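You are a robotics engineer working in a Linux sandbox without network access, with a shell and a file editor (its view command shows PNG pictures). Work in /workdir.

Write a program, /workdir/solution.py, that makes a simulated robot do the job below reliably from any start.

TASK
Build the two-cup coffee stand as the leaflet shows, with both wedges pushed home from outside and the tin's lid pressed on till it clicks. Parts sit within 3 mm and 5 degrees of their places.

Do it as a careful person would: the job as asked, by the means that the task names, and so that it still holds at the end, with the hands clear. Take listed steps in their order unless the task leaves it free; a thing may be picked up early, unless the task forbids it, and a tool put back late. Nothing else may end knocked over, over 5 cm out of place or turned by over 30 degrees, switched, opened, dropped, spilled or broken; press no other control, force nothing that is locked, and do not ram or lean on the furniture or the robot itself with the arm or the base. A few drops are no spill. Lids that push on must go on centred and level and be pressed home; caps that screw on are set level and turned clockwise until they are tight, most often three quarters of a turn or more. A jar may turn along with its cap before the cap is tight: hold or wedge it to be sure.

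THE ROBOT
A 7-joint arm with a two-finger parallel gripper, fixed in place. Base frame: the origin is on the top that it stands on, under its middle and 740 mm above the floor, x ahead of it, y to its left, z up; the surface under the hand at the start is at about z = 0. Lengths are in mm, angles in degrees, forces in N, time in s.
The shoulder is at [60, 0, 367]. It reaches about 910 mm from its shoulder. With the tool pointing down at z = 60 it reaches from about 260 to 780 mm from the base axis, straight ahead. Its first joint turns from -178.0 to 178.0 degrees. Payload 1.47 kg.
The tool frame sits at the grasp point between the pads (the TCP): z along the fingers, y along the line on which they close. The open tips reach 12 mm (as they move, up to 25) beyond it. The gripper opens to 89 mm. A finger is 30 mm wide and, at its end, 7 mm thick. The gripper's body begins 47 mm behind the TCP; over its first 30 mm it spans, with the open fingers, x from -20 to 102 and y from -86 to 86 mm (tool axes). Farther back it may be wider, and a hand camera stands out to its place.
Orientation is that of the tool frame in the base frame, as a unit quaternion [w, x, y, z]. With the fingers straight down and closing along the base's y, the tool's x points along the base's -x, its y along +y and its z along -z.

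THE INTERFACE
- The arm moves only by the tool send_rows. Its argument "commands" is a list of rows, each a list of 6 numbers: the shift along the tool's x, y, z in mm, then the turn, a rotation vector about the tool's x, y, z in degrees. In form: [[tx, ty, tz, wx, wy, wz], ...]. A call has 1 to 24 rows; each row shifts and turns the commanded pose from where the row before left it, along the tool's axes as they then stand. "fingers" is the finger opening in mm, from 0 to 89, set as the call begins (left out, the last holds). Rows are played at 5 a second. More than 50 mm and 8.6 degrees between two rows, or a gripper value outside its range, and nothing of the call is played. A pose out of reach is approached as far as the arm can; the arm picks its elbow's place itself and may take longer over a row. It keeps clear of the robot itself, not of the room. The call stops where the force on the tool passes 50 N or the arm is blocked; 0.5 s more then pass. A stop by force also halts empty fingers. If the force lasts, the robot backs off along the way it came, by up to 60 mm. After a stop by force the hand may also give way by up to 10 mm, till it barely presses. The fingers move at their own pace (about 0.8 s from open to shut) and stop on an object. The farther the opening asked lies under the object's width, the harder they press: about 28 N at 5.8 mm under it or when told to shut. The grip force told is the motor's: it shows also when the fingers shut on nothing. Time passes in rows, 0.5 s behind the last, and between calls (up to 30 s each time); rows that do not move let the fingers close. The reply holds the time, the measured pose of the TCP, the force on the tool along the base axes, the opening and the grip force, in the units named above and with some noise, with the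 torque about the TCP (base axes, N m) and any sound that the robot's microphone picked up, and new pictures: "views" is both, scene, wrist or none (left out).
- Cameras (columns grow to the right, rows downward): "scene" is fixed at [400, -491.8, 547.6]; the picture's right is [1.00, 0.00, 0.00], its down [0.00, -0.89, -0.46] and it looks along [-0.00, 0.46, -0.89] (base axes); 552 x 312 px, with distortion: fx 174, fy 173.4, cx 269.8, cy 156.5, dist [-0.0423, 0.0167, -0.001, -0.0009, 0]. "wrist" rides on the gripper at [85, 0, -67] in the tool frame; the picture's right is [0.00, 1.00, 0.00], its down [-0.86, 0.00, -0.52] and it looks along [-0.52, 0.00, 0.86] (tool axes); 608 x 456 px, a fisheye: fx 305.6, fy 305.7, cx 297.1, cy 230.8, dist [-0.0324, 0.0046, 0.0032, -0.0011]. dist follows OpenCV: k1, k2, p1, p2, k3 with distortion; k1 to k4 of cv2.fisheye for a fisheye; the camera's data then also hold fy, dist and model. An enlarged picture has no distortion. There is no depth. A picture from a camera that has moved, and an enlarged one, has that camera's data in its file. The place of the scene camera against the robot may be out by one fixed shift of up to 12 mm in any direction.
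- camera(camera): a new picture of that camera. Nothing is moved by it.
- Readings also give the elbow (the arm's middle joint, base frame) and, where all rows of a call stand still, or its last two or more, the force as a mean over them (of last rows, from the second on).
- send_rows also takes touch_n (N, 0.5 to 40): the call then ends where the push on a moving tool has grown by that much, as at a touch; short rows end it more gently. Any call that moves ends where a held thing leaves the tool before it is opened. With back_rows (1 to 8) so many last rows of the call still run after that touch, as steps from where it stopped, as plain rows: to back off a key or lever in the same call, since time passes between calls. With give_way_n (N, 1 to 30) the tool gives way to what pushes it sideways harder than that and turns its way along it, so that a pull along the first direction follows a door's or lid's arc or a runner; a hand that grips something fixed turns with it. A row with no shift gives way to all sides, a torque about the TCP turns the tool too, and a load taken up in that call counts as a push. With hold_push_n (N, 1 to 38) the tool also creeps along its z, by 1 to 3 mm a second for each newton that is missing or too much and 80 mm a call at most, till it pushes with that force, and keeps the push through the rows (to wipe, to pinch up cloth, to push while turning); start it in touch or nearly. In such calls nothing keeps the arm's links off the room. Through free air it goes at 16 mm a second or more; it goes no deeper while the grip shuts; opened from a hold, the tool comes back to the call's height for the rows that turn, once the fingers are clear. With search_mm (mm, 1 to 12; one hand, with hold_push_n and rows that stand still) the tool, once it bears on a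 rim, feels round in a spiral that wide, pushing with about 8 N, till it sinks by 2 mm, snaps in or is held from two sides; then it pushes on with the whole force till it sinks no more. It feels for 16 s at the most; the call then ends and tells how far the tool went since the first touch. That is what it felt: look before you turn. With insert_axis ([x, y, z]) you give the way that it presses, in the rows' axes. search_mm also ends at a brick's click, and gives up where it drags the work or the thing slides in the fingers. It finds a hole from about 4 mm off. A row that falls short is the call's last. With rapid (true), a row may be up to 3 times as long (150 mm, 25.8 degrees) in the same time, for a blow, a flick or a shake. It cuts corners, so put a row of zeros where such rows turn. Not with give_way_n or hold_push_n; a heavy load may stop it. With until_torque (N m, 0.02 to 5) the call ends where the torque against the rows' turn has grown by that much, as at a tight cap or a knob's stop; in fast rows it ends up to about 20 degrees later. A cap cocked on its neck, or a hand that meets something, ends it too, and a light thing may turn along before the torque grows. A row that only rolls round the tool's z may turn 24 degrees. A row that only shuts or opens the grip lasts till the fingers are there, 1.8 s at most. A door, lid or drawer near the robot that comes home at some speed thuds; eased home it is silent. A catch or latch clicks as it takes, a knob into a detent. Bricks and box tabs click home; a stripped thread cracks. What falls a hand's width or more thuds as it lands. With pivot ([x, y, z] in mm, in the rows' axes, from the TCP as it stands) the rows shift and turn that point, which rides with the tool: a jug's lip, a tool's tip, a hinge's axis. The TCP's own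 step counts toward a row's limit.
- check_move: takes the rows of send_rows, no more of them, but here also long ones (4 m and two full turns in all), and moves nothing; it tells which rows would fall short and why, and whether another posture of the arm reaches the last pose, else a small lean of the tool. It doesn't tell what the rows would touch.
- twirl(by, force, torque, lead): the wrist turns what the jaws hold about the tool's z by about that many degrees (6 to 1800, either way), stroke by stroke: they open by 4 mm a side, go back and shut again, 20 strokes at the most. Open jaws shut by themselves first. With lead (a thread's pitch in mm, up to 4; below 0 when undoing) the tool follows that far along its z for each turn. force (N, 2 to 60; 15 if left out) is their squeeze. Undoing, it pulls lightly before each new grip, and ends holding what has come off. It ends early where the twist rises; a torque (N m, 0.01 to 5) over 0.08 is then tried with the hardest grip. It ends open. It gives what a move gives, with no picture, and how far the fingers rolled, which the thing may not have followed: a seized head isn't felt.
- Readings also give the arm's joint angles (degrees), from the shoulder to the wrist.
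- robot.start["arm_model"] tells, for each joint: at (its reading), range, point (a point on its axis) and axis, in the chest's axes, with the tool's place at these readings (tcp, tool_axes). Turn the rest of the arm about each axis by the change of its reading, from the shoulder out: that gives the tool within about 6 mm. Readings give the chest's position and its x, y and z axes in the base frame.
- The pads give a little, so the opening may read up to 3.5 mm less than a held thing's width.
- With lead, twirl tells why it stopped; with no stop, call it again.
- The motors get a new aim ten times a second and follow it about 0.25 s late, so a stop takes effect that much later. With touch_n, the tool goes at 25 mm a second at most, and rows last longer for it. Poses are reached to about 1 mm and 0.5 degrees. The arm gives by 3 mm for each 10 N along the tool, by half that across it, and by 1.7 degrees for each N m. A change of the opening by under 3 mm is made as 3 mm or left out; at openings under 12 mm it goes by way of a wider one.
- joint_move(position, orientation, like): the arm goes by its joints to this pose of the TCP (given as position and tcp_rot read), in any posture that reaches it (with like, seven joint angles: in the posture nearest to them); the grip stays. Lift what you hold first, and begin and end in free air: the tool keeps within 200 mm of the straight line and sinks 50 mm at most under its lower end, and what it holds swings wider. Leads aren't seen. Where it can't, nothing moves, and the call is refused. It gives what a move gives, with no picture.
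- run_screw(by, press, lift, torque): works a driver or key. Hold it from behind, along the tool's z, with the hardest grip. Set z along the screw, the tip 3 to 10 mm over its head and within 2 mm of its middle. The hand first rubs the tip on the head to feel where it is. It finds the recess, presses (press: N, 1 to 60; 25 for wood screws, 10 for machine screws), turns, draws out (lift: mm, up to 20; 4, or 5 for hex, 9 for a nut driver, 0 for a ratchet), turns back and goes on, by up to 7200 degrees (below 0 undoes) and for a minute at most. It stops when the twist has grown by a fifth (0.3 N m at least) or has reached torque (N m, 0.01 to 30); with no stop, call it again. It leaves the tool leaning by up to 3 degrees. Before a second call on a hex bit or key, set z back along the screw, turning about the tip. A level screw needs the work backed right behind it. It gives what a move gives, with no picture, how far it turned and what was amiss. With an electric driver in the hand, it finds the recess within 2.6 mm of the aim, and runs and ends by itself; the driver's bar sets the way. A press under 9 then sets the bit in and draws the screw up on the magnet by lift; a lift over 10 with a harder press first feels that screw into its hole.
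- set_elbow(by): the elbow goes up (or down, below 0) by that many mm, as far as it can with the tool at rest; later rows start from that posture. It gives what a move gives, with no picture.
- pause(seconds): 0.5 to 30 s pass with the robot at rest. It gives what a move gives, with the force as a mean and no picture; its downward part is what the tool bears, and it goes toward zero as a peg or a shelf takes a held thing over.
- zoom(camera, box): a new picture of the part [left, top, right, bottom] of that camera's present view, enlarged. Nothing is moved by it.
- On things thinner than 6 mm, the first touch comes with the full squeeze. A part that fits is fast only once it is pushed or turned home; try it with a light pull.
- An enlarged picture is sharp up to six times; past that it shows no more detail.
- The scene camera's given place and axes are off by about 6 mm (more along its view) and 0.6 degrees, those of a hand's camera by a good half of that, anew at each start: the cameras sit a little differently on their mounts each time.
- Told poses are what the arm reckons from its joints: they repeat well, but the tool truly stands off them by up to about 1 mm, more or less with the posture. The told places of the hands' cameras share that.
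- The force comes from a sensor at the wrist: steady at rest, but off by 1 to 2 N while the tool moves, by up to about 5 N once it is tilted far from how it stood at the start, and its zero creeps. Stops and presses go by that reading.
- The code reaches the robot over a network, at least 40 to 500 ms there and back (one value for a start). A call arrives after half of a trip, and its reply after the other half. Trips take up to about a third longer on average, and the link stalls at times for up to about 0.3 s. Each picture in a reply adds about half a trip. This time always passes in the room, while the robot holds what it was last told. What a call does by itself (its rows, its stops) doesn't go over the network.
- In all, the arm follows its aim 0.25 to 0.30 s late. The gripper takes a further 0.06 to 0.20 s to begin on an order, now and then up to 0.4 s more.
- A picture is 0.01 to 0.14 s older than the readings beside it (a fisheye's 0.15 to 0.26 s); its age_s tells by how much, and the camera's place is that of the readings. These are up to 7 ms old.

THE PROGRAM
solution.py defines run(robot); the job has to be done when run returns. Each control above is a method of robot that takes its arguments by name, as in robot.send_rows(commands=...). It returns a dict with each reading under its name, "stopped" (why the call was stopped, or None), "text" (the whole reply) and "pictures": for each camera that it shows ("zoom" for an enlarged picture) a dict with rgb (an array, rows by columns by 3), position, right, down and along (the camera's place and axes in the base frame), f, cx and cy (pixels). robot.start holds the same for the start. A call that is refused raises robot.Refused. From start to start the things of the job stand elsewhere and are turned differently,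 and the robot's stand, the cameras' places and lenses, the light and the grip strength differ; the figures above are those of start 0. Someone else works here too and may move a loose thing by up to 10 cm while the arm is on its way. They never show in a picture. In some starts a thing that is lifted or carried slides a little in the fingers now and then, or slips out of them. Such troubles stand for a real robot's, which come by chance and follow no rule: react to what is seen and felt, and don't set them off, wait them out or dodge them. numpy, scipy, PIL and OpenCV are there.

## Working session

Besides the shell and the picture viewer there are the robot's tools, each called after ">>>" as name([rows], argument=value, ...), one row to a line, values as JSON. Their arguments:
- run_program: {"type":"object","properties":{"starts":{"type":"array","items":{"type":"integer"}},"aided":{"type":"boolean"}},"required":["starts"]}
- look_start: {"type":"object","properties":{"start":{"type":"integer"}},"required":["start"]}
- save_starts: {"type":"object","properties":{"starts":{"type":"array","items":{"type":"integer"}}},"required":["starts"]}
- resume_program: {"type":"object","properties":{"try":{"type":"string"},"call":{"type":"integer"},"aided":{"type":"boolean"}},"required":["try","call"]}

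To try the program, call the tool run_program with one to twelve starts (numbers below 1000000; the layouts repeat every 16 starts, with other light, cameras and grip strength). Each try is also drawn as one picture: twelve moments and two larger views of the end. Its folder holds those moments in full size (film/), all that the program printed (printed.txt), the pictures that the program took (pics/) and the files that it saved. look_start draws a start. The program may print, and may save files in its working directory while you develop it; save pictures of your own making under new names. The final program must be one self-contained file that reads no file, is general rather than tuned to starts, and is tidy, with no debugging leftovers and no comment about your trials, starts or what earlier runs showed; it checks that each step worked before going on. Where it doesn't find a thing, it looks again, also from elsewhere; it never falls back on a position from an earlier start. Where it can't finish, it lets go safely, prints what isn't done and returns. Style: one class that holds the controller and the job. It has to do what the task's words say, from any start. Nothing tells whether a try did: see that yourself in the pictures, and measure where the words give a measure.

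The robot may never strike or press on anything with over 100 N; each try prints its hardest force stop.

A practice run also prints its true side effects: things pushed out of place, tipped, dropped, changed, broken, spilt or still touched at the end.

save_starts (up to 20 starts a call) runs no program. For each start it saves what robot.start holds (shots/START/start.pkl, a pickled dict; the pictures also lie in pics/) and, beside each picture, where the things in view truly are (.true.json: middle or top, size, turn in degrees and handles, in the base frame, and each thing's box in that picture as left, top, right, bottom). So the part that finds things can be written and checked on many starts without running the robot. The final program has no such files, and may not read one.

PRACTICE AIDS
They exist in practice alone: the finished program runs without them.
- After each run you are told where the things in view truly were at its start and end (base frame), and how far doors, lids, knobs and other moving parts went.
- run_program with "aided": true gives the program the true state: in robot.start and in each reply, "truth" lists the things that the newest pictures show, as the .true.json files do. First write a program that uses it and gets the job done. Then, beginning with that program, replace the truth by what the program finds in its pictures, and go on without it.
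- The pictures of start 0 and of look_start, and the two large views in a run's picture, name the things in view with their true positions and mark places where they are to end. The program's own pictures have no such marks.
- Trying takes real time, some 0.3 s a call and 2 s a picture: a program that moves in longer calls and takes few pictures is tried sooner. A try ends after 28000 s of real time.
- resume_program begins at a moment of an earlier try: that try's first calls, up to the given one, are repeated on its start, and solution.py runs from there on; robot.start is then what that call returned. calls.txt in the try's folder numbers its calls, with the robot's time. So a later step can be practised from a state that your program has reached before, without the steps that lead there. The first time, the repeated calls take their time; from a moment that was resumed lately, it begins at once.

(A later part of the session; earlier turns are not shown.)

```bash
cd /workdir; sed -n 420,530p src/d_job.py; cat src/z_run.py; cat src/dev.py; cat src/dev_run.py; cat src/dev_x5.py
```

```text
                troubles, recovered = troubles + [trouble], False
                if len(troubles) > 5:
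                    raise
        raise RuntimeError(f"the {part.kind} does not stay in its place")

    def recover(self, part, trouble):
        """Backs away after a trouble, and looks for the part if it is no longer in the hand."""
        print(f"Trying again, since {trouble}.")
        self.aim = lost_at = self.tool
        clear = self.within_reach(raised(self.aim, 50))
        if clear is not None:
            self.move(clear, touch=15)
        was = self.base.T
        if self.confirm(self.base) and norm((self.base.T - was)[:3, 3]) + abs(yaw_of(inv(was) @ self.base.T)) > 1.5:
            self.follow_base(was)
        else:
            self.base.T = was
        if not self.held:
            self.find_again(part, apply(lost_at, [0, 0, 30]))

    def advance(self, part):
        """Takes a part a step nearer to its place; True once it is seen to sit there."""
        if not self.held:
            if part.seat is not None and self.seated(part):
                return True
            seat = self.base.T @ part.place if part.seat is None else part.seat
            off = apply(inv(seat), part.T[:3, 3])
            if part.kind == "wedge" and -34 < off[0] < 5 and norm(off[1:]) < 6:
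                self.squeeze_home(part, seat)
                return False
            self.pick(part)
        if self.dragged(part, self.held.grip):
            self.drag(part)
        elif self.held.grip.spin is None:
            self.fetch(part)
        elif part.kind == "wedge":
            self.put_wedge(part)
        else:
            self.put(part)
        return False

    def clear_away(self, part):
        """Takes a part away if the growing stand would leave the hand no room to take it; True once it has room."""
        if not self.held:
            if any(self.grip_room(grip, part.T @ grip.T, self.with_stand(part)) > 8 for grip in self.final_grips(part, part.T)):
                return True
            self.pick(part)
        self.fetch(part)
        return tilt_of(part.T) < 10

    def verify(self, part):
        """Looks whether a part is still in its place, and puts it back if not."""
        was = part.T
        if not self.confirm(part):
            self.find_again(part, apply(was, part.shape.middle))
        if apart(part.shape, part.T, was) > 4:
            self.persist(part, self.advance)
        else:
            part.T = was

    def install(self, kind, place):
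        """Takes the nearest part of a kind to a place, once that which is to hold it is seen to be there."""
        holder = self.holder(kind, place)
        if holder.kind in ROUND:
            self.verify(holder)
        parts = [thing for thing in self.things if thing.kind == kind and thing.place is None]
        part = min(parts, key=lambda thing: norm((thing.T - self.base.T @ place)[:2, 3]))
        part.place = place
        self.persist(part, self.advance)

    def clear_wedges(self):
        for wedge in [thing for thing in self.things if thing.kind == "wedge"]:
            self.persist(wedge, self.clear_away)

    def review(self, *kinds):
        """Looks once more at parts that only stand in the stand."""
        for part in [thing for thing in self.things if thing.kind in kinds and thing.seat is not None]:
            self.verify(part)

    def withdraw(self):
        """Puts a part that is still held back where it was taken, and lifts the hand clear."""
        self.aim = self.tool
        if self.held:
            origin = self.held.origin
            self.travel(raised(origin, FITS[self.held.part.kind].depth + 20) @ inv(self.held.T))
            self.set_down(origin)
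        self.go(self.within_reach(raised(self.aim, max(0, 300 + self.hang(self.aim) - self.aim[2, 3]))), touch=15)

    def build(self):
        to_do = list(STEPS)
        try:
            self.survey()
            while to_do:
                if len(to_do) == len(STEPS) - 2:
                    self.clear_wedges()
                if to_do[0][0] == "board":
                    self.review("cup")
                self.install(*to_do[0])
                to_do.pop(0)
            self.review("scoop", "lid", "crest", "sock")
        except (RuntimeError, self.robot.Refused) as trouble:
            print(f"Not done, since {trouble}. Still to put in: {', '.join(kind for kind, _ in to_do) or 'that part'}.")
            try:
                self.withdraw()
            except (RuntimeError, self.robot.Refused) as trouble:
                print(f"The hand stays where it is, since {trouble}.")


def run(robot):
    CoffeeStand(robot).build()


import pickle, os, time, traceback, builtins
LOG = open("log.txt", "w", buffering=1)
def print(*a, **k): builtins.print(*a, file=LOG)
np.set_printoptions(precision=2, suppress=True, linewidth=220)
NAMES = {"dish": "drip dish", "cup": "enamel cup", "upright": "stand upright", "wedge": "locking wedge", "collar": "brass collar",
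         "sock": "flannel coffee sock", "rail": "name rail", "board": "stand top board", "crest": "painted crest", "scoop": "wooden coffee scoop"}


def six(T):
    return np.r_[T[:3, 3], Rotation.from_matrix(T[:3, :3]).as_euler("ZYX", degrees=True)]


class Spy:
    def __init__(s, robot):
        s.r = robot; s.start = robot.start; s.Refused = robot.Refused; s.n = RESUME[1] if RESUME else 0; s.truth = None

    def __getattr__(s, name):
        def call(**k):
            if WATCH and name == "send_rows": k["views"] = "scene"
            try: rep = getattr(s.r, name)(**k)
            except s.Refused as e:
                print("   REFUSED", name, str(e)[:150], np.round(k.get("position", 0)), np.round(k.get("like", 0))); raise
            finally: s.n += 1
            if rep.get("truth") and rep.get("pictures"): s.truth = rep["truth"]
            extra = {a: b for a, b in rep.items() if a not in ("stopped", "text", "t", "position", "tcp_rot", "force", "moment", "gripper_width", "finger_force", "joint angles", "elbow", "chest position", "chest axes", "pictures", "truth", "mean force", "joints allow a turn about the tool's z of")}
            if name == "check_move":
                if "short" in rep["text"]: print("   check:", rep["text"][:250], list(rep))
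            elif "position" in rep and (VERBOSE or rep["stopped"] or extra or "hold_push_n" in k):
                opts = {a: b for a, b in k.items() if a in ("touch_n", "hold_push_n", "search_mm", "fingers")}
                print(f"   #{s.n} t{rep['t']} {name[:5]} {opts} p{rep['position']} F{rep['force']} w{rep['gripper_width']}/{rep['finger_force']} q{np.round(rep['joint angles']).astype(int).tolist()}", (rep["stopped"] or "")[:75], {a: b for a, b in extra.items() if not a.startswith("stopped")} or "")
            if WATCH and name == "send_rows": print("      watch", rep["t"], rep["position"], [(t["centre"], t["tilt"]) for t in rep["truth"] if WATCH in t["name"]])
            return rep
        return call


class Dev(CoffeeStand):
    count = 0

    def snap(self, *a, **k):
        v = super().snap(*a, **k)
        self.count += 1; v.number = self.count
        if SAVE:
            d = dict(vars(v)); d.pop("log"); d.pop("colours", 0); d["lens"] = {a: b for a, b in v.lens.items() if a != "rgb"}
            d["rgb"] = cv2.imencode(".jpg", v.rgb[..., ::-1], [cv2.IMWRITE_JPEG_QUALITY, 97, cv2.IMWRITE_JPEG_SAMPLING_FACTOR, cv2.IMWRITE_JPEG_SAMPLING_FACTOR_444])[1]
            d["things"] = [(t.kind, t.T, t.place) for t in self.things]; d["held"] = bool(self.held); d["truth"] = self.robot.truth
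            pickle.dump(d, open(f"v{self.count:03d}.pkl", "wb"))
        return v

    def true(self, part, T):
        """error of the bbox centre against the nearest true thing of that kind"""
        name = NAMES.get(part.kind, part.kind)
        L = [t for t in self.robot.truth or [] if t["name"].endswith(name) or t["name"].split()[-1] == part.kind]
        if not L: return ""
        c = apply(T, part.shape.middle); t = min(L, key=lambda t: norm(t["centre"] - c))
        return f" TRUE{(t['centre'] - c).round(1)} y{'' if part.kind in ROUND else round(wrap(t['yaw'] + (0 if part.kind == 'wedge' else 90) - yaw_of(T)))} t{t['tilt']}/{tilt_of(T):.0f}"

    def draw(self, part, view, was, T, ok, share, **extra):
        if SAVE:
            im = np.ascontiguousarray((255 * (view.rgb / 255.) ** 0.7).astype(np.uint8)[..., ::-1])
            P = outline(part.shape, T, view, self.blockers(part, view))[0]
            for uv in project(view.lens, view.camera, apply(T, P)):
                cv2.circle(im, tuple(int(x * 16) for x in uv), 14, (0, 255, 0) if ok else (255, 0, 255), -1, cv2.LINE_AA, 4)
            cv2.putText(im, f"v{view.number} {part.kind} {share:.2f}", (5, 22), 0, 0.7, (0, 255, 255), 2)
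            cv2.imwrite(f"f{view.number:03d}{part.kind}.jpg", im)
            pickle.dump(dict(kind=part.kind, was=was, T=T, index=([t is part for t in self.things]+[True]).index(True), **extra), open(f"f{view.number:03d}{part.kind}.pkl", "wb"))

    def measure(self, part, view, *a, **k):
        was = part.T
        ok = super().measure(part, view, *a, **k)
        T = self.last_fit.T
        print(f" v{view.number} {part.kind} {'ok' if ok else 'MISS'} {self.last_fit.share:.2f} at {six(T).round(1)} d {untwist(inv(was) @ T).round(1)}{self.true(part, T)}")
        self.draw(part, view, was, T, ok, self.last_fit.share, a=a, k=k)
        return ok

    def measure_held(self):
        r = super().measure_held(); L, part = self.last_fit, self.held.part
        print(f" v{L.view.number} held {part.kind} {L.first:.2f} {r:.2f} at {six(L.T).round(1)} d {untwist(inv(L.pads) @ L.T @ inv(L.expected) @ L.pads).round(1)}{self.true(part, L.T)}")
        self.draw(part, L.view, L.expected, L.T, True, r, grip=self.held.grip)
        return r

    def choose_grip(self, part, *a, **k):
        g = super().choose_grip(part, *a, **k)
        print(f" grip {part.kind} #{g.number} lean {g.lean} yaw {wrap(yaw_of(part.T @ g.T) + 180):.0f} spin {g.spin} room {self.grip_room(g, part.T @ g.T, self.others(part)):.1f}")
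        return g

    def free_spot(self, part, *a):
        t = time.process_time(); T = super().free_spot(part, *a); print(" spot", six(T), round(time.process_time() - t, 1)); return T

    def calibrate(self):
        was = six(self.base.T); ok = super().calibrate(); print(" cal", self.camera_error, six(self.base.T), round(self.last_fit.share, 2), "from", was); return ok

    def press(self, *a, **k):
        if self.held: print("  before press", six(inv(a[1]) @ self.held.part.T))
        r = super().press(*a, **k)
        
        if self.held: print("  after press", six(inv(a[1]) @ self.held.part.T))
        return r

    def checkpoint(self, name):
        state = {a: b for a, b in vars(self).items() if a not in ("robot", "reply", "fisheye", "last_fit")}
        every = self.things + self.surroundings
        for t in every: t.shape = None
        pickle.dump(state, open(f"state{self.robot.n}.pkl", "wb"))
        for t in every: t.shape = SHAPES[t.kind]
        print(f"== {name}: call {self.robot.n} t {self.reply['t']} cpu {time.process_time():.0f}")

    def find_again(self, part, near, stood=True):
        print("FIND AGAIN", part.kind, six(part.T), "near", near); super().find_again(part, near, stood); print("FOUND", six(part.T))

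    def make_out(self, part, point, ways, reach, anyhow=False):
        was, t = part.T, time.process_time()
        score, T = r = super().make_out(part, point, ways, reach, anyhow); L = self.last_fit
        T = was if T is None else T
        print(f" make_out v{[v.number for v in L.views]} {part.kind} at {point.round()} {len(ways)} -> {score:.2f} {six(T).round(1)} {self.true(part, T)} cpu {time.process_time() - t:.0f}")
        for v in L.views: self.draw(part, v, was, T, score > 0.5, score, point=point)
        return r

    def drag_spot(self, part, *a):
        t = time.process_time(); T = super().drag_spot(part, *a); print(" drag spot", six(T), round(time.process_time() - t, 1)); return T

    def report(self, part):
        print("  SEATED", part.kind, untwist(inv(part.seat) @ part.T).round(1), "nominal", untwist(inv(self.base.T @ part.place) @ part.T)[:3], [x for x in self.sounds if x])

    def squeeze_home(self, *a):
        global VERBOSE
        was, VERBOSE = VERBOSE, 1
        try: super().squeeze_home(*a)
        finally: VERBOSE = was

    def recover(self, part, trouble):
        print("TROUBLE", self.robot.n, self.reply["t"], trouble, "|", self.reply["text"][:300].replace("\n", " "))
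        builtins.print("trouble", self.robot.n, str(trouble)[:70])
        super().recover(part, trouble)

    def lift(self, part):
        super().lift(part)
        if part.kind in DROPS and (self.held.grip.spin is not None):
            share, height = DROPS.pop(part.kind)
            seat = self.base.T @ part.place
            if share:
                goal = self.aim.copy(); goal[:2, 3] += share * (seat - part.T)[:2, 3]
                top = max([120] + [highest(t.shape, t.T) for t in self.others(part) if norm(apply(t.T, t.shape.middle)[:2] - goal[:2, 3]) < t.shape.radius + 110])
                goal[2, 3] = top + height + self.hang(goal)
                self.travel(self.within_reach(goal))
            else:
                self.go(raised(self.aim, height - 30))
            print("TEST DROP", part.kind, round(share, 2), six(part.T))
            self.note(self.robot.send_rows(commands=[[0.0] * 6] * 2, fingers=float(min(89, self.width + 12))))
            self.note(self.robot.send_rows(commands=[[0.0] * 6] * 6))
            self.fingers(0)

    def build(self):
        global DROPS
        if RESUME:
            vars(self).update(pickle.loads(STATE))
            for t in self.things + self.surroundings: t.shape = SHAPES[t.kind]
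        else:
            self.survey(); self.next = 0
            for t in self.things[1:]: print("  thing", t.kind, np.r_[apply(t.T, t.shape.middle), yaw_of(t.T)].round(1))
        if isinstance(DROPS, list):
            rng = np.random.default_rng(int(abs(self.fisheye["f"]) * 1000))
            DROPS = {str(rng.choice(k.split("|"))): (rng.uniform(0.1, 0.6) * (rng.random() < 0.6), rng.uniform(5, 40)) for k in DROPS}; print("DROPS", DROPS)
        todo = [(k, p) for k, p in STEPS[:2]] + [("clear", None)] + STEPS[2:] + [("review", None)]
        while self.next < min(len(todo), STOP):
            kind, place = todo[self.next]
            self.fingers(self.width)
            self.checkpoint(f"{self.next} {kind}")
            if kind == "clear": self.clear_wedges()
            elif kind == "review": self.review("scoop", "lid", "crest", "sock")
            else:
                if kind == "board": self.review("cup")
                try: self.install(kind, place)
                except RuntimeError as e:
                    print("GAVE UP", kind, e); builtins.print("gave up", kind, str(e)[:60])
                    if kind not in ("scoop", "crest", "sock", "lid", "rail", "cup", "wedge"): raise
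                    self.withdraw()
                    for t in self.things:
                        if t.place is place: t.kind_failed = True
            self.next += 1
        self.fingers(self.width)
        self.checkpoint("end")


def run(robot):
    spy = Spy(robot)
    if RESUME:
        spy.start = dict(robot.start, pictures={"wrist": dict(LENS, rgb=np.zeros((456, 608, 3), np.uint8))})
    d = Dev(spy)
    try: d.build()
    except Exception as e:
        print(traceback.format_exc()); builtins.print("FAILED at", getattr(d, "next", None), spy.n, repr(e)[:150])


class Board(Dev):
    def drag(self, part):
        global VERBOSE
        VERBOSE = 1; super().drag(part); VERBOSE = 0

    def build(self):
        views = self.scan(SCAN)
        self.things.append(self.discover("base", views))
        for name, held in RACKS.items():
            rack = self.discover(name, views)
            self.things += [self.thing(kind, rack.T @ place) for kind, place in held]
        self.surroundings.append(self.thing("leaflet and wall", self.things[1].T))
        self.clutter = 120
        for kind in ("board", "wedge", "wedge", "lid"):
            self.things.append(self.discover(kind, views))
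        self.map_table()
        part = [t for t in self.things if t.kind == "board"][0]; part.place = STEPS[10][1]
        for _ in range(5):
            self.pick(part)
            if self.held.grip.spin is not None: break
            self.drag(part)
        self.set_down(self.held.origin)


def run(robot):
    d = Board(Spy(robot))
    try: d.build()
    except Exception as e:
        print(traceback.format_exc()); builtins.print("FAILED", repr(e)[:150])
```

```bash
cd /workdir; cat src/b_vision.py src/b2_colour.py; cat offline.py; cat tmp/b2.py; cat tmp/sec.sh log.sh ed.py
```

```text
# ---------------------------------------------------------------- pictures

def camera_pose(picture):
    T = np.eye(4)
    T[:3, :3] = Rotation.from_matrix(np.c_[picture["right"], picture["down"], picture["along"]]).as_matrix()
    T[:3, 3] = picture["position"]
    return T


def project(lens, camera, points):
    """The pixels of points, through the fisheye or in an enlarged picture."""
    local = (np.asarray(points, float) - camera[:3, 3]) @ camera[:3, :3]
    flat, depth = local[..., :2], local[..., 2:]
    if lens.get("model") == "fisheye":
        angle = np.arctan2(norm(flat, axis=-1, keepdims=True), depth)
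        flat = unit(flat) * angle * np.polyval([*lens["dist"][::-1], 1], angle ** 2)
    else:
        flat = flat / np.maximum(depth, 1)
    return flat * [lens["f"], lens.get("fy", lens["f"])] + [lens["cx"], lens["cy"]]


def inside(view, pixels, border=5):
    return ((pixels > border) & (pixels < np.array(view.rgb.shape[1::-1]) - 1 - border)).all(-1)


def sample(image, pixels):
    pixels = pixels.astype(np.float32)
    return cv2.remap(image, pixels[..., 0], pixels[..., 1], cv2.INTER_LINEAR, borderMode=cv2.BORDER_REPLICATE)


def outline(shape, T, view, blockers):
    """The edge points of a shape that the view shows, and the directions across and along the edges."""
    eye = apply(inv(T), view.camera[:3, 3])
    sight = unit(eye - shape.points)
    facing, other = (sight * shape.face).sum(1), (sight * shape.other_face).sum(1)
    crease = (facing > 0) & (other > 0) & ((shape.face * shape.other_face).sum(1) < 0.6)
    across = np.cross(shape.along, sight)
    seen = np.flatnonzero(np.where(shape.rim, facing > 0.05, (facing * other < 0) | crease)
                          & (norm(across, axis=1) > 0.2) & (apply(T, shape.points)[:, 2] > -0.5)
                          & inside(view, project(view.lens, view.camera, apply(T, shape.points))))
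    for planes in shape.planes:
        seen = seen[~hidden(shape.points[seen], eye, planes, -0.15)]
    for blocker, B, margin in blockers:
        points, eye = apply(inv(B) @ T, shape.points[seen]), apply(inv(B), view.camera[:3, 3])
        near = np.flatnonzero(norm(np.cross(unit(points - eye), blocker.middle - eye), axis=1) < blocker.radius + margin)
        covered = np.zeros(len(seen), bool)
        for planes in blocker.planes if len(near) else ():
            covered[near] |= hidden(points[near], eye, planes, margin)
        seen = seen[~covered]
    return shape.points[seen], unit(across[seen]), shape.along[seen]


def levers(points, across, frame):
    """How far each edge point goes across its edge, for a unit of each of a frame's six ways to move."""
    return np.hstack([across @ frame[:3, :3], np.radians(np.cross(points - frame[:3, 3], across)) @ frame[:3, :3]])


def edge_offsets(view, points, across, along, doubt):
    """How far across each edge point the likeliest edge of the picture lies, and how strong that is."""
    step = 0.1
    offsets = np.arange(-2.5 * doubt - 0.5, 2.5 * doubt + 0.51, step)
    lines = points[:, None] + offsets[:, None] * across[:, None]
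    colours = np.mean([sample(view.log, project(view.lens, view.camera, lines + side * along[:, None]))
                       for side in (-0.5, 0, 0.5)], axis=0)
    blur = max(0.12, 0.7 * np.median(norm(points - view.camera[:3, 3], axis=1)) / view.lens["f"]) / step
    slope = gaussian_filter1d(colours, blur, axis=1, order=1) * blur * 2.5
    light = slope.mean(2)
    strength = np.sqrt(light ** 2 + 3 * ((slope - light[..., None]) ** 2).sum(2))
    middle = strength[:, 1:-1]
    peak = (middle > strength[:, :-2]) & (middle >= strength[:, 2:]) & (middle > 0.025)
    score = peak * middle / (middle + 0.1) * np.exp(-0.5 * (offsets[1:-1] / doubt) ** 2)
    best = score.argmax(1) + 1
    before, top, after = (strength[np.arange(len(best)), best + i] for i in (-1, 0, 1))
    between_steps = np.clip(0.5 * (before - after) / (before - 2 * top + after - 1e-9), -0.5, 0.5)
    return offsets[best] + step * between_steps, top * peak.any(1)


def evenly(slopes):
    """Weights for edge points, so that the few which alone pin a way to move count for more."""
    leverage = (slopes @ inv(slopes.T @ slopes + 0.1 * np.eye(slopes.shape[1])) * slopes).sum(1)
    return 0.5 / len(slopes) + 0.5 * leverage / leverage.sum()


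def edge_maps(view, pixel_size, colour=None):
    """For eight directions, how clear an edge runs across it near each pixel; and the maps' scale.

    With a colour, the edges that border on it count most.
    """
    scale = min(1.0, pixel_size / 0.5)
    image = cv2.GaussianBlur(cv2.resize(view.log, None, fx=scale, fy=scale, interpolation=cv2.INTER_AREA), (0, 0), 0.8)
    light = image.mean(2, keepdims=True)
    image = np.dstack([light, 1.7 * (image - light)])
    dx, dy = cv2.Sobel(image, -1, 1, 0) / 3, cv2.Sobel(image, -1, 0, 1) / 3
    slopes = [norm(np.float32(np.cos(a)) * dx + np.float32(np.sin(a)) * dy, axis=2) for a in np.arange(8) * np.pi / 8]
    maps, weight = [], 1
    if colour:
        tint = cv2.resize(colour_maps(view.rgb)[colour], image.shape[1::-1], interpolation=cv2.INTER_AREA)
        weight = 0.3 + 0.7 * cv2.dilate(tint, np.ones((5, 5)))
    for i in range(8):
        strength = np.maximum(slopes[i] - slopes[(i + 4) % 8] - 0.015, 0)
        maps.append(cv2.GaussianBlur(cv2.dilate(weight * strength / (strength + 0.07), np.ones((3, 3))), (0, 0), 1))
    return np.array(maps), scale


def edge_scores(shape, T, view, blockers, maps, scale, frame, shifts):
    """How clearly the edge maps of a view show a shape, for each of its shifts in frame's xy plane."""
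    points, across, _ = outline(shape, T, view, blockers)
    if len(points) < 25:
        return np.zeros(len(shifts))
    every = 1 + len(points) // 150
    points, across = apply(T, points[::every]), across[::every] @ T[:3, :3].T
    pixels = project(view.lens, view.camera, points)
    normal, by_x, by_y = (project(view.lens, view.camera, points + way) - pixels for way in (across, *frame[:3, :2].T))
    direction = np.round(np.arctan2(normal[:, 1], normal[:, 0]) * 8 / np.pi).astype(int) % 8
    moved = (pixels + 0.5 + shifts[:, None, :1] * by_x + shifts[:, None, 1:] * by_y) * scale
    u, v = np.moveaxis(np.clip(moved, 0, np.array(maps.shape[:0:-1]) - 1).astype(int), -1, 0)
    return maps[direction, v, u] @ evenly(across @ frame[:3, :2])


# ---------------------------------------------------------------- colours

def grid(xs, ys, z):
    return np.array([(x, y, z) for x in xs for y in ys], float)


def border(x0, x1, y0, y1, z):
    return np.vstack([grid(np.linspace(x0, x1, 2 + int(x1 - x0) // 10), (y0, y1), z),
                      grid((x0, x1), np.linspace(y0, y1, 2 + int(y1 - y0) // 10), z)])


def discs(radii, z, middles=((0, 0),)):
    return np.vstack([ring(radius, z, x, y, 24) for radius in radii for x, y in middles])


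CELL = 2.5
CELLS = np.stack(np.meshgrid(np.arange(-150, 750, CELL), np.arange(-900, 700, CELL), indexing="ij"), -1)
RESTS_AT = {"base": BASE_TOP, "full parts rack": 12, "full sock rack": 110}
SOCK_HOLES = ((0, -43), (0, 43))
COLOURS = {"dish": "white", "cup": "blue", "tin": "red", "scoop": "yellow", "lid": "yellow", "upright": "red",
           "rail": "green", "board": "red", "wedge": "yellow", "crest": "yellow", "collar": "yellow", "sock": "white"}

# How a kind looks from above: a colour, how much it counts for or against the kind, and level points to test it at.
LOOKS = {
    "base": [("red", 0.5, border(-63, 63, -160, 160, BASE_TOP)), ("red", 0.4, border(-30, 0, -120, 120, BASE_TOP)),
             ("red", -0.8, border(-72, 72, -170, 170, BASE_TOP)),
             ("dark", 0.2, grid((14, 22, 30), (-68, -62, 132, 138), BASE_TOP))],
    "board": [("red", 1, border(-53, 53, -125, 125, 14)), ("red", -0.7, border(-63, 63, -135, 135, 14)),
              ("red", -0.5, discs((10, 20), 14, ((-15.5, -45), (-15.5, 45))))],
    "dish": [("white", 1, discs((10, 20, 27), 8)), ("white", -1, discs((41,), 8))],
    "cup": [("blue", 0.7, discs((26.5,), 57)), ("blue", 0.4, grid((-35, -40, -45), (0,), 44)),
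            ("blue", -0.6, discs((8, 16), 57)), ("blue", -0.3, grid((-39, -45), (-9, 9), 44))],
    "tin": [("red", 1, discs((25.5,), 61)), ("red", -1, discs((8, 16), 61)), ("red", -0.3, discs((34,), 61))],
    "lid": [("yellow", 1, discs((8, 16, 24), 10)), ("yellow", -1, discs((34,), 10))],
    "collar": [("yellow", 1, discs((26.5,), 21)), ("yellow", -1, discs((7, 14), 21)), ("yellow", -0.5, discs((36,), 21))],
    "wedge": [("yellow", 0.6, grid(range(2, 33, 5), (-2, 2), 8)), ("yellow", 0.4, grid((-12, -4), (-4, 4), 21)),
              ("yellow", -1.5, border(-24, 43, -15, 15, 10))],
    "full parts rack": [("green", 0.6, grid((0,), range(-120, 121, 10), 55)),
                        ("green", -0.4, grid((-14, 14), range(-120, 121, 10), 55)),
                        ("green", -0.3, grid((0,), (-140, -134, 134, 140), 55)),
                        ("yellow", 0.3, grid((70,), range(-70, -9, 10), 55)), ("yellow", 0.2, border(15, 95, -135, -5, 21))],
    "full sock rack": [("white", 0.6, discs((23,), 114, SOCK_HOLES)), ("white", -0.6, discs((8, 34), 114, SOCK_HOLES)),
                       ("yellow", 0.3, border(-30, 30, -95, 95, 110)),
                       ("yellow", 0.2, grid(range(-75, -44, 6), (-43, 43), 119))],
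}


def colour_maps(rgb):
    """How much each pixel of a whole picture has of each colour, judged against the table's grey."""
    image = np.log(rgb.astype(np.float32) + 8)
    middle = image[20:300:4, 100:-100:4].reshape(-1, 3)
    greyest = middle[np.ptp(middle, axis=1) - 0.3 * np.minimum(middle[:, 1], 4.6) < -1.05]
    image -= np.median(greyest if len(greyest) else middle, axis=0)
    light = image[..., 1]
    red, blue = image[..., 0] - light, image[..., 2] - light
    hue, strength = np.degrees(np.arctan2(blue, red)), np.hypot(red, blue)

    def rising(value, low, high):
        return np.clip((value - low) / (high - low), 0, 1)

    def tint(middle, width, full):
        return np.exp(-(wrap(hue - middle) / width) ** 4) * rising(strength, 0.4 * full, full)

    return {"red": tint(-12, 25, 0.35), "yellow": tint(-65, 20, 0.3), "blue": tint(110, 40, 0.18),
            "green": tint(-165, 30, 0.3), "dark": rising(-light, 0.9, 1.4),
            "white": tint(-30, 45, 0.045) * rising(light, -0.05, 0.15) * rising(-strength, -0.32, -0.22)}


def open_pixels(view, things):
    """Where a whole picture shows neither the hand nor one of the things."""
    def paint_out(shape, T):
        for piece in shape.pieces:
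            pixels = project(view.lens, view.camera, apply(T, piece))
            cv2.fillConvexPoly(mask, cv2.convexHull(pixels.round().astype(np.int32)), 0)

    mask = np.zeros(view.rgb.shape[:2], np.float32)
    cv2.circle(mask, (round(view.lens["cx"]), round(view.lens["cy"])), round(0.96 * view.lens["f"]), 1, -1)
    paint_out(hand_shape(round(view.width), False), view.tool)
    mask = cv2.erode(mask, np.ones((15, 15)))
    for thing in things:
        paint_out(thing.shape, thing.T)
    return mask


def colour_layer(views, masks, colour, z):
    """How much of a colour the views show at a height over each cell of the table; steep views count most."""
    points, total, weights = np.dstack([CELLS, np.full(CELLS.shape[:2], z)]), 0, 0
    for view, mask in zip(views, masks):
        pixels = project(view.lens, view.camera, points)
        weight = sample(mask, pixels) * inside(view, pixels, 2) * unit(view.camera[:3, 3] - points)[..., 2] ** 6
        total, weights = total + weight * sample(view.colours[colour], pixels), weights + weight
    return (total / (weights + 0.01)).astype(np.float32)


def likely_poses(kind, views, known):
    """Where whole pictures show the colours of a kind, apart from the known things; the likeliest pose first."""
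    masks = [open_pixels(view, known) for view in views]
    looks = [(colour_layer(views, masks, colour, points[0, 2]), weight, points) for colour, weight, points in LOOKS[kind]]
    half = int(max(norm(points[:, :2], axis=1).max() for _, _, points in looks) / CELL) + 1

    def score_map(yaw):
        scores = 0
        for layer, weight, points in looks:
            kernel = np.zeros((2 * half + 1, 2 * half + 1), np.float32)
            cells = np.round(apply(pose(yaw=yaw), points)[:, :2] / CELL).astype(int) + half
            np.add.at(kernel, tuple(cells.T), weight / len(points))
            scores = scores + cv2.filter2D(layer, -1, kernel, borderType=cv2.BORDER_CONSTANT)
        return scores

    def misfit(place):
        T = pose(*(place[:2] - CELLS[0, 0]), yaw=place[2])
        return -sum(weight * sample(layer, apply(T, points)[None, :, 1::-1] / CELL).mean() for layer, weight, points in looks)

    best, yaws = np.zeros((2, *CELLS.shape[:2]))
    for yaw in (0,) if kind in ROUND else range(0, 360, 6 if half > 40 else 12):
        scores = score_map(yaw)
        yaws[scores > best] = yaw
        best = np.maximum(best, scores)
    for _ in range(4):
        cell = np.unravel_index(best.argmax(), best.shape)
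        if best[cell] < 0.45:
            return
        place = np.r_[CELLS[cell], yaws[cell]]
        best[norm(CELLS - place[:2], axis=2) < 0.7 * CELL * half] = 0
        place = minimize(misfit, place, method="Nelder-Mead",
                         options={"initial_simplex": place + 2 * np.eye(4, 3, -1), "xatol": 0.2, "fatol": 1e-3}).x
        yield pose(*place[:2], RESTS_AT.get(kind, 0), place[2])


def level_under(point, things):
    """The height of the table, or of the flat thing, that lies under a point."""
    tops = [(highest(thing.shape, thing.T), thing) for thing in things if thing.kind in FLAT]
    return max([0] + [top for top, thing in tops if top < point[2] + 1
                      and depth_outside(apply(inv(thing.T), [[*point[:2], top - 2]]), thing.shape.planes[0]) < 0])


def patches(kind, views, known):
    """Where whole pictures show a patch of a kind's colour that is no known thing, on the table or on a flat thing."""
    shape, found = SHAPES[kind], []
    height = min(apply(rest, shape.middle)[2] for rest in rests(kind))
    for level in [0] + [highest(thing.shape, thing.T) for thing in known if thing.kind in FLAT]:
        masks = [open_pixels(view, [thing for thing in known if highest(thing.shape, thing.T) > level + 1]) for view in views]
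        layer = np.uint8(colour_layer(views, masks, COLOURS[kind], level + height) > 0.4)
        layer = cv2.morphologyEx(cv2.morphologyEx(layer, cv2.MORPH_OPEN, np.ones((2, 2))), cv2.MORPH_CLOSE, np.ones((5, 5)))
        count, labels = cv2.connectedComponents(layer)
        for label in range(1, count):
            cells = CELLS[labels == label]
            middle, radius = cv2.minEnclosingCircle(cells.astype(np.float32))
            point = np.r_[middle, level]
            sizable = len(cells) * CELL ** 2 > 4 * shape.radius and 0.3 < radius / shape.radius < 1.6
            if sizable and level_under(point, known) == level:
                found.append(point)
    return found
import sys,time,glob,json,pickle,os
src=''.join(open(f'/workdir/src/{f}').read() for f in ('a_geometry.py','b_vision.py','b2_colour.py','c_class.py','d_job.py'))
open('/workdir/tmp/core.py','w').write(src); sys.path.insert(0,'/workdir/tmp')
from core import *
import tools
np.set_printoptions(precision=2,suppress=True,linewidth=200)
def six(T): return np.r_[T[:3, 3], Rotation.from_matrix(T[:3, :3]).as_euler("ZYX", degrees=True)]
def layout(s):
    c=CoffeeStand(Record(start=tools.load(s))); L=100*(s==5); F={}
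    for f in glob.glob(f'/workdir/shots/{s}/pics/*.true.json'):
        for t in json.load(open(f))['things']: F[(t['name'],tuple(t['centre']))]=t
    c.base=c.thing('base',pose(315,-250+L,BASE_TOP)); c.things.append(c.base)
    c.things+=[c.thing("parts rack",pose(375,95+L,12)),c.thing("sock rack",pose(460,-585+L,110))]
    c.surroundings.append(c.thing("leaflet and wall",c.things[1].T)); c.clutter=120; c.calibrated=True
    for t in F.values():
        kind=[k for k in SHAPES if t["name"].split()[-1]==k]
        if not kind or kind[0]=='base': continue
        kind=kind[0]; T=pose(*t["centre"][:2],0,t["yaw"]+(0 if kind=="wedge" else 90))@pose(*(-SHAPES[kind].middle*[1,1,0]))
        T[2,3]={"scoop":5,"upright":22.5,"rail":12,"crest":24.5,"sock":110}.get(kind,0)
        c.things.append(c.thing(kind,T))
    c.map_table(); return c
def take(c,part,out,once=False):
    for _ in range(5):
        try:
            t=time.time(); g=c.choose_grip(part,set()); room=c.grip_room(g,part.T@g.T,c.others(part))
            if g.spin is None:
                T=(c.drag_spot if c.dragged(part,g) else c.free_spot)(part,g,part.T); z=lowest(part.shape,T)
                if tilt_of(part.T)>10:
                    rest=max(rests(part.kind),key=lambda R:R[2,:3]@T[2,:3] if part.kind not in ROUND else -abs(tilt_of(R)-tilt_of(T)))
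                    if tilt_of(rest)<5: rest=grounded(part.shape,pose(yaw=yaw_of(T))); t0=tilt_of(T); T=shifted(rest,np.r_[T[:2,3],0])
                    else: t0=tilt_of(T); T=shifted(grounded(part.shape,T),np.r_[T[:2,3],0])
                    out.append(f'<tilt {t0:.0f} drop {z:.0f}>')
                part.T=T; out.append(f'{part.kind}[#{g.number} l{g.lean} r{room:.0f}->{part.T[0,3]:.0f},{part.T[1,3]:.0f} {time.time()-t:.0f}s]')
                if once: return True
            else:
                if g.lean or room<8 or (g.number and part.kind not in ROUND): out.append(f'{part.kind}(#{g.number} l{g.lean} r{room:.0f})')
                part.T=c.base.T@part.place; return True
        except RuntimeError as e:
            out.append(f'!!{e} {part.T[:2,3].round()}'); break
    else: out.append('!!loop')
    if not once: part.T=c.base.T@part.place
def simulate(c,upto=99):
    out=[]
    for n,(kind,place) in enumerate(STEPS[:upto]):
        if n==2:
            for w in [t for t in c.things if t.kind=='wedge']:
                if not any(c.grip_room(g,w.T@g.T,c.with_stand(w))>8 for g in c.final_grips(w,w.T)): take(c,w,out,True)
        parts=[t for t in c.things if t.kind==kind and t.place is None]
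        if not parts: c.things.append(c.thing(kind,c.base.T@place)); c.things[-1].place=place; continue
        part=min(parts,key=lambda t:norm((t.T-c.base.T@place)[:2,3])); part.place=place; take(c,part,out)
    return ' '.join(out)
if __name__=='__main__':
    for s in range(16):
        t=time.time(); print(s,simulate(layout(s)),f'{time.time()-t:.0f}s',flush=True)
import sys; sys.path.insert(0,'/workdir')
from offline import *
c=layout(9); b=[t for t in c.things if t.kind=='board'][0]; b.place=STEPS[10][1]
for yaw in (-20,0,20):
  for y in (30,100,170):
    row=[]
    for x in range(110,260,20):
        b.T=pose(x,y,0,yaw)
        try: g=c.choose_grip(b,set()); row.append(f'{g.number}/{g.lean}')
        except RuntimeError: row.append('-')
    print(yaw,y,row)
sec () 
{ 
    awk -v a="== $3 " -v b="== $(($3+1)) " 'index($0,a)==1{p=1} index($0,b)==1{p=0} p' runs/0$1_start$2/log.txt | sed 's/stopped in row \([0-9]*\): the force on the tool changed by as much as was asked; th\?/TOUCH\1/' | cut -c1-${5:-170} | head -${4:-30}
}
#!/bin/bash
# log.sh RUN START [width]
cut -c1-${3:-200} /workdir/runs/$(printf %03d $1)_start$2/log.txt | sed 's/stopped in row \([0-9]*\): the force on the tool changed by as much as was asked; th\?/TOUCH\1/'
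def sub(path, old, new, count=1):
    path='/workdir/src/'+path
    s=open(path).read(); assert s.count(old)>=1, (path, old); open(path,'w').write(s.replace(old,new) if count==0 else s.replace(old,new,count))
def cut(path, start, end, new):
    path='/workdir/src/'+path
    s=open(path).read(); i=s.index(start); j=s.index(end,i) if end else len(s); open(path,'w').write(s[:i]+new+s[j:])
A,B,B2,C,D='a_geometry.py','b_vision.py','b2_colour.py','c_class.py','d_job.py'
```

```bash
cd /workdir; for s in 34 39 41; do echo "=== $s"; ./log.sh 41 $s 190 | grep -v "^ v[0-9]* \(base\|full\|wedge\|lid\)" | head -50; done
```

```text
=== 34
 cal [ 3.41  0.48 -0.51  0.01 -0.08  0.08] [ 315.52 -250.09   27.8    -0.04    0.      0.  ] 0.84 from [ 317.97 -247.98   27.8    -0.      0.      0.  ]
 v19 board ok 0.90 at [206.4  71.   -0.   -1.6  -0.   -0. ] d [-2.9 -0.6 -0.  -0.  -0.  -0.1] TRUE[-0.4 -1.   0. ] y0 t0/0
   REFUSED joint_move it found no way there; nothing moved [ 100. -242.  287.] [-81. -38.   0. 155.  -0.  70.  -0.]
   REFUSED joint_move it found no way there; nothing moved [ 100. -242.  287.] [-81. -38.   0. 155.  -0.  70.  -0.]
 grip board #2 lean 15 yaw 178 spin None room 19.4
 v25 board ok 0.86 at [206.8  70.7  -0.   -1.6  -0.   -0. ] d [ 0.4 -0.3 -0.   0.  -0.  -0. ] TRUE[-0.8 -0.7  0. ] y0 t0/0
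 v26 board ok 0.82 at [206.3  70.8  -0.   -1.5  -0.    0. ] d [-0.5  0.1  0.   0.   0.   0.1] TRUE[-0.3 -0.8  0. ] y0 t0/0
 drag spot [280.   100.     0.    -1.55   0.     0.  ] 0.1
   #79 t115.1 send_ {'touch_n': 3} p[230.3, 70.0, 29.8] F[-0.3, 0.1, 0.5] w88.8/0.0 q[15, 15, 8, 170, 24, 10, 0] TOUCH5 
   #80 t116.1 send_ {} p[230.2, 70.0, 29.6] F[-2.8, -0.3, 14.5] w89.2/0.3 q[14, 16, 9, 170, 24, 9, 0]  
   #81 t117.6 send_ {'touch_n': 20} p[242.5, 74.5, 29.6] F[-4.8, -2.4, 16.9] w89.2/0.5 q[16, 16, 6, 168, 23, 11, 1]  
   #82 t119.1 send_ {'touch_n': 20} p[262.4, 82.1, 29.4] F[2.3, -0.1, 8.3] w89.2/0.8 q[18, 17, 4, 164, 21, 13, 3]  
   #83 t121.2 send_ {'touch_n': 20} p[274.5, 87.4, 28.8] F[-1.5, 1.1, 10.7] w89.9/2.4 q[19, 18, 3, 162, 20, 15, 4]  
   #84 t122.7 send_ {'touch_n': 20} p[287.5, 92.1, 29.6] F[0.3, -0.8, 2.4] w89.2/0.8 q[20, 19, 2, 159, 18, 16, 5] stopped in row 3: the held thing left the tool; the commanded pose is now t 
   #85 t124.2 send_ {'touch_n': 20} p[304.7, 99.6, 29.6] F[-1.5, -0.5, 13.1] w89.2/0.9 q[21, 20, 1, 156, 17, 18, 6]  
   #86 t125.9 send_ {} p[303.4, 99.3, 40.2] F[0.0, -0.2, -0.2] w88.8/0.1 q[21, 18, 0, 156, 16, 21, 7]  
   #87 t127.5 send_ {} p[320.0, 99.0, 102.6] F[-0.1, -0.2, -0.1] w88.8/0.2 q[22, 4, -4, 156, 9, 35, 12]  
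 grip board #0 lean 0 yaw 178 spin 0 room 20.8
 v27 board ok 0.95 at [279.3  98.5   0.   -1.7  -0.   -0. ] d [-0.7 -1.5  0.  -0.  -0.  -0.1] TRUE[-0.3 -0.5 -0. ] y0 t0/0
 v28 board ok 0.84 at [279.5  98.7   0.   -1.6   0.    0. ] d [0.2 0.2 0.  0.  0.  0.1] TRUE[-0.5 -0.7 -0. ] y0 t0/0
   #101 t152.4 send_ {'touch_n': 3} p[263.1, 99.4, 25.3] F[0.4, 0.1, -3.0] w45.5/28.4 q[26, 20, 0, 172, 0, -12, 28] TOUCH7
=== 39
 cal [ 1.26  1.21 -4.27  0.01  0.17 -0.18] [ 315.38 -250.32   27.8    -0.07    0.      0.  ] 0.92 from [ 317.71 -247.7    27.8     0.19    0.      0.  ]
 v19 board ok 0.90 at [220.5  80.3   0.  -17.3  -0.   -0. ] d [-2.4 -1.2  0.  -0.  -0.  -0.5] TRUE[-0.5 -0.3 -0. ] y0 t0/0
 grip board #2 lean 15 yaw 163 spin None room 16.0
 v23 board ok 0.88 at [220.7  79.8  -0.  -17.1  -0.   -0. ] d [ 0.3 -0.4 -0.   0.  -0.   0.1] TRUE[-0.7  0.2  0. ] y0 t0/0
 v24 board ok 0.91 at [221.1  79.7  -0.  -17.   -0.    0. ] d [ 0.5  0.1 -0.   0.  -0.   0.1] TRUE[-1.1  0.3  0. ] y0 t0/0
 drag spot [240.   160.     0.   -27.04   0.     0.  ] 0.2
   #72 t113.0 send_ {'touch_n': 3} p[243.1, 72.5, 29.6] F[0.1, -0.1, 0.4] w88.9/0.2 q[12, 16, 11, 167, 38, 10, 1] TOUCH5 
   #73 t114.1 send_ {} p[243.0, 72.6, 29.4] F[-2.3, -0.1, 15.3] w89.3/0.2 q[12, 16, 11, 167, 38, 10, 1]  
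   #74 t116.2 send_ {'touch_n': 20} p[249.4, 88.1, 30.8] F[0.7, -1.3, 17.4] w85.3/9.6 q[14, 16, 12, 166, 39, 11, 5]  
   #75 t118.4 send_ {'touch_n': 20} p[251.7, 102.8, 30.8] F[1.4, -0.9, 8.3] w85.7/0.1 q[15, 17, 13, 165, 41, 11, 8]  
   #76 t120.0 send_ {'touch_n': 20} p[253.7, 115.4, 29.6] F[-0.4, -0.4, 2.7] w89.3/0.3 q[17, 18, 13, 164, 42, 10, 11] stopped in row 3: the force on the tool changed by as much as was asked;
   #77 t121.7 send_ {'touch_n': 20} p[257.7, 128.5, 30.3] F[0.1, 0.1, 0.0] w88.9/0.1 q[18, 18, 13, 162, 42, 12, 14] TOUCH3
   #78 t123.4 send_ {'touch_n': 20} p[260.6, 143.2, 29.9] F[0.0, 0.5, 2.1] w88.9/0.2 q[19, 19, 15, 161, 43, 12, 16] TOUCH4
   #79 t124.9 send_ {} p[260.0, 142.7, 43.8] F[0.3, -0.3, 0.1] w88.9/0.0 q[21, 15, 12, 162, 40, 15, 20]  
   #80 t126.6 send_ {} p[275.9, 135.9, 107.0] F[0.3, 0.0, 0.0] w88.9/0.1 q[22, -2, 6, 164, 24, 30, 31]  
 grip board #0 lean 0 yaw 153 spin 0 room 8.3
 v25 board MISS 0.39 at [243.2 151.5   0.  -19.7   0.   -0. ] d [ 6.7 -6.1  0.  -0.   0.   7.3] TRUE[ -9.2 -22.5  -0. ] y0 t0/0
FIND AGAIN board [240.   160.     0.   -27.04   0.     0.  ] near [240. 160.   7.]
 make_out v[26, 27] board at [240. 160.   7.] 1 -> 0.11 [231.9 154.7  -0.1 -27.3  -0.    0.1]  TRUE[  2.1 -25.7   0.1] y7 t0/0 cpu 1
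 make_out v[29, 30] board at [236. 130.   7.] 209 -> 0.96 [234.4 129.5  -0.2 -19.9  -0.   -0.3]  TRUE[-0.5 -0.5  0.2] y0 t0/0 cpu 8
FOUND [234.45 129.45  -0.23 -19.86  -0.02  -0.33]
 grip board #2 lean 15 yaw 160 spin None room 11.3
 v31 board ok 0.83 at [235.  130.   -0.2 -19.7  -0.   -0.3] d [ 0.3  0.7  0.   0.  -0.   0.2] TRUE[-1.  -1.   0.2] y0 t0/0
 v32 board ok 0.61 at [234.9 129.6  -0.2 -19.5  -0.   -0.3] d [ 0.1 -0.4 -0.   0.  -0.   0.2] TRUE[-0.9 -0.6  0.2] y-1 t0/0
 drag spot [240.   160.     0.   -19.47   0.     0.  ] 0.1
   #114 t181.9 send_ {'touch_n': 3} p[257.6, 121.6, 29.8] F[-0.1, -0.5, 2.2] w88.9/0.3 q[20, 18, 10, 162, 39, 13, 11] stopped in row 5: the force on the tool changed by as much as was asked;
   #115 t183.0 send_ {} p[257.8, 122.1, 29.3] F[-2.5, 0.5, 12.6] w89.3/0.0 q[20, 18, 11, 162, 40, 12, 10]  
   #116 t184.8 send_ {'touch_n': 20} p[259.5, 128.3, 28.7] F[0.6, 0.1, 11.1] w90.0/6.0 q[20, 19, 11, 162, 40, 12, 11]  
   #117 t186.7 send_ {'touch_n': 20} p[261.9, 135.1, 31.9] F[-0.1, 1.1, 9.4] w83.2/4.2 q[22, 18, 10, 161, 39, 13, 14] stopped in row 2: the held thing left the tool; the commanded pose is no
   #118 t187.8 send_ {'touch_n': 20} p[261.6, 135.3, 30.3] F[0.8, -1.4, 1.8] w87.1/0.1 q[22, 18, 10, 161, 39, 13, 14] stopped in row 2: the force on the tool changed by as much as was asked;
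   #119 t189.4 send_ {'touch_n': 20} p[263.7, 144.9, 29.7] F[-0.3, -0.6, 3.3] w89.3/0.0 q[24, 19, 10, 160, 39, 13, 15] stopped in row 3: the force on the tool changed by as much as was asked
   #120 t191.2 send_ {'touch_n': 20} p[263.3, 149.4, 30.0] F[-0.5, -1.0, 2.8] w88.9/0.5 q[24, 19, 10, 159, 38, 14, 16] stopped in row 2: the force on the tool changed by as much as was asked
   #121 t192.6 send_ {} p[263.9, 150.9, 43.5] F[0.3, -0.3, 0.0] w88.9/0.0 q[26, 15, 8, 160, 35, 17, 20]  
   #122 t194.3 send_ {} p[279.7, 145.9, 106.7] F[0.2, -0.1, 0.0] w88.9/0.0 q[27, 0, 2, 161, 20, 31, 31]  
 grip board #0 lean 0 yaw 161 spin 0 room 9.6
 v33 board ok 0.50 at [241.2 152.    0.  -19.1   0.   -0. ] d [ 3.8 -7.1  0.  -0.   0.   0.4] TRUE[-2.2 -4.  -0. ] y0 t0/0
 grip board #0 lean 0 yaw 161 spin 0 room 10.2
 v34 board ok 0.85 at [239.4 148.2   0.  -19.3   0.    0. ] d [-0.5 -4.1  0.   0.  -0.  -0.2] TRUE[-0.4 -0.2 -0. ] y0 t0/0
 v35 board ok 0.87 at [239.5 147.9   0.  -19.1   0.    0. ] d [ 0.2 -0.3  0.   0.   0.   0.2] TRUE[-0.5  0.1 -0. ] y0 t0/0
   #141 t228.1 send_ {'touch_n': 3} p[225.2, 152.2, 26.0] F[0.2, -0.3, -3.0] w45.7/22.4 q[43, 20, -2, 173, -3, -13, 64] stopped in row 7: the force on the tool changed by as much as was aske
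=== 41
 cal [-2.12  0.91  0.57  0.04 -0.25  0.  ] [ 315.35 -250.22   27.8    -0.07    0.      0.  ] 0.92 from [ 315.73 -255.21   27.8    -0.31    0.      0.  ]
 v19 board ok 0.90 at [220.4 112.1  -0.   17.3  -0.   -0. ] d [-2.8  1.  -0.  -0.  -0.  -0.2] TRUE[-0.4 -1.1  0. ] y1 t0/0
 grip board #2 lean 15 yaw -163 spin None room 14.5
 v23 board ok 0.88 at [220.8 111.9   0.   17.4  -0.    0. ] d [ 0.3 -0.3  0.   0.  -0.   0.1] TRUE[-0.8 -0.9 -0. ] y1 t0/0
 v24 board ok 0.98 at [220.3 111.4   0.   17.4  -0.    0. ] d [-0.6 -0.3  0.   0.  -0.   0. ] TRUE[-0.3 -0.4 -0. ] y1 t0/0
 drag spot [260.   140.     0.     7.43   0.     0.  ] 0.1
   #72 t105.5 send_ {'touch_n': 3} p[243.2, 118.9, 29.8] F[-0.5, 0.7, -0.2] w88.8/0.0 q[28, 17, 4, 164, 11, 14, 4] TOUCH5
   #73 t106.5 send_ {} p[243.2, 118.9, 29.5] F[-3.4, -0.6, 13.2] w89.2/0.7 q[28, 17, 4, 164, 11, 13, 4]  
   #74 t107.7 send_ {'touch_n': 20} p[252.8, 124.4, 29.3] F[-1.8, 0.3, 12.1] w89.2/0.8 q[28, 18, 4, 162, 12, 14, 4]  
   #75 t109.7 send_ {'touch_n': 20} p[262.0, 130.6, 31.7] F[-2.8, 2.6, 19.9] w83.2/12.0 q[28, 18, 4, 160, 12, 16, 6]  
   #76 t110.8 send_ {'touch_n': 20} p[262.0, 130.7, 29.5] F[-0.8, 0.3, 4.0] w89.2/0.1 q[28, 19, 4, 160, 13, 16, 6] TOUCH2
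   #77 t112.1 send_ {'touch_n': 20} p[264.1, 131.7, 30.8] F[-0.5, 0.4, -0.3] w88.0/0.2 q[28, 19, 3, 159, 13, 18, 8] TOUCH2
   #78 t114.5 send_ {'touch_n': 20} p[287.2, 144.1, 29.2] F[0.9, 0.4, 8.7] w89.6/1.9 q[27, 21, 3, 155, 15, 19, 10]  
   #79 t116.1 send_ {} p[284.1, 143.2, 40.4] F[-0.7, 0.5, -0.3] w88.8/0.1 q[27, 18, 3, 155, 14, 22, 10]  
   #80 t117.7 send_ {} p[302.0, 145.3, 103.1] F[-0.7, 0.2, -0.7] w88.8/0.0 q[28, 5, 1, 154, 10, 36, 14]  
 grip board #0 lean 0 yaw -173 spin 0 room 25.0
 v25 board ok 0.94 at [262.5 137.4  -0.   11.   -0.    0. ] d [ 2.1 -2.9 -0.   0.  -0.   3.6] TRUE[-1.5 -0.4  0. ] y0 t0/0
 v26 board ok 0.86 at [262.3 136.9   0.   11.    0.    0. ] d [-0.3 -0.5  0.  -0.   0.  -0. ] TRUE[-1.3  0.1 -0. ] y0 t0/0
   #94 t142.2 send_ {'touch_n': 3} p[247.6, 133.9, 25.7] F[-0.2, -0.1, -3.1] w45.6/27.7 q[36, 20, 0, 172, -1, -12, 25] stopped in row 6: the force on the tool changed by as much as was asked
```

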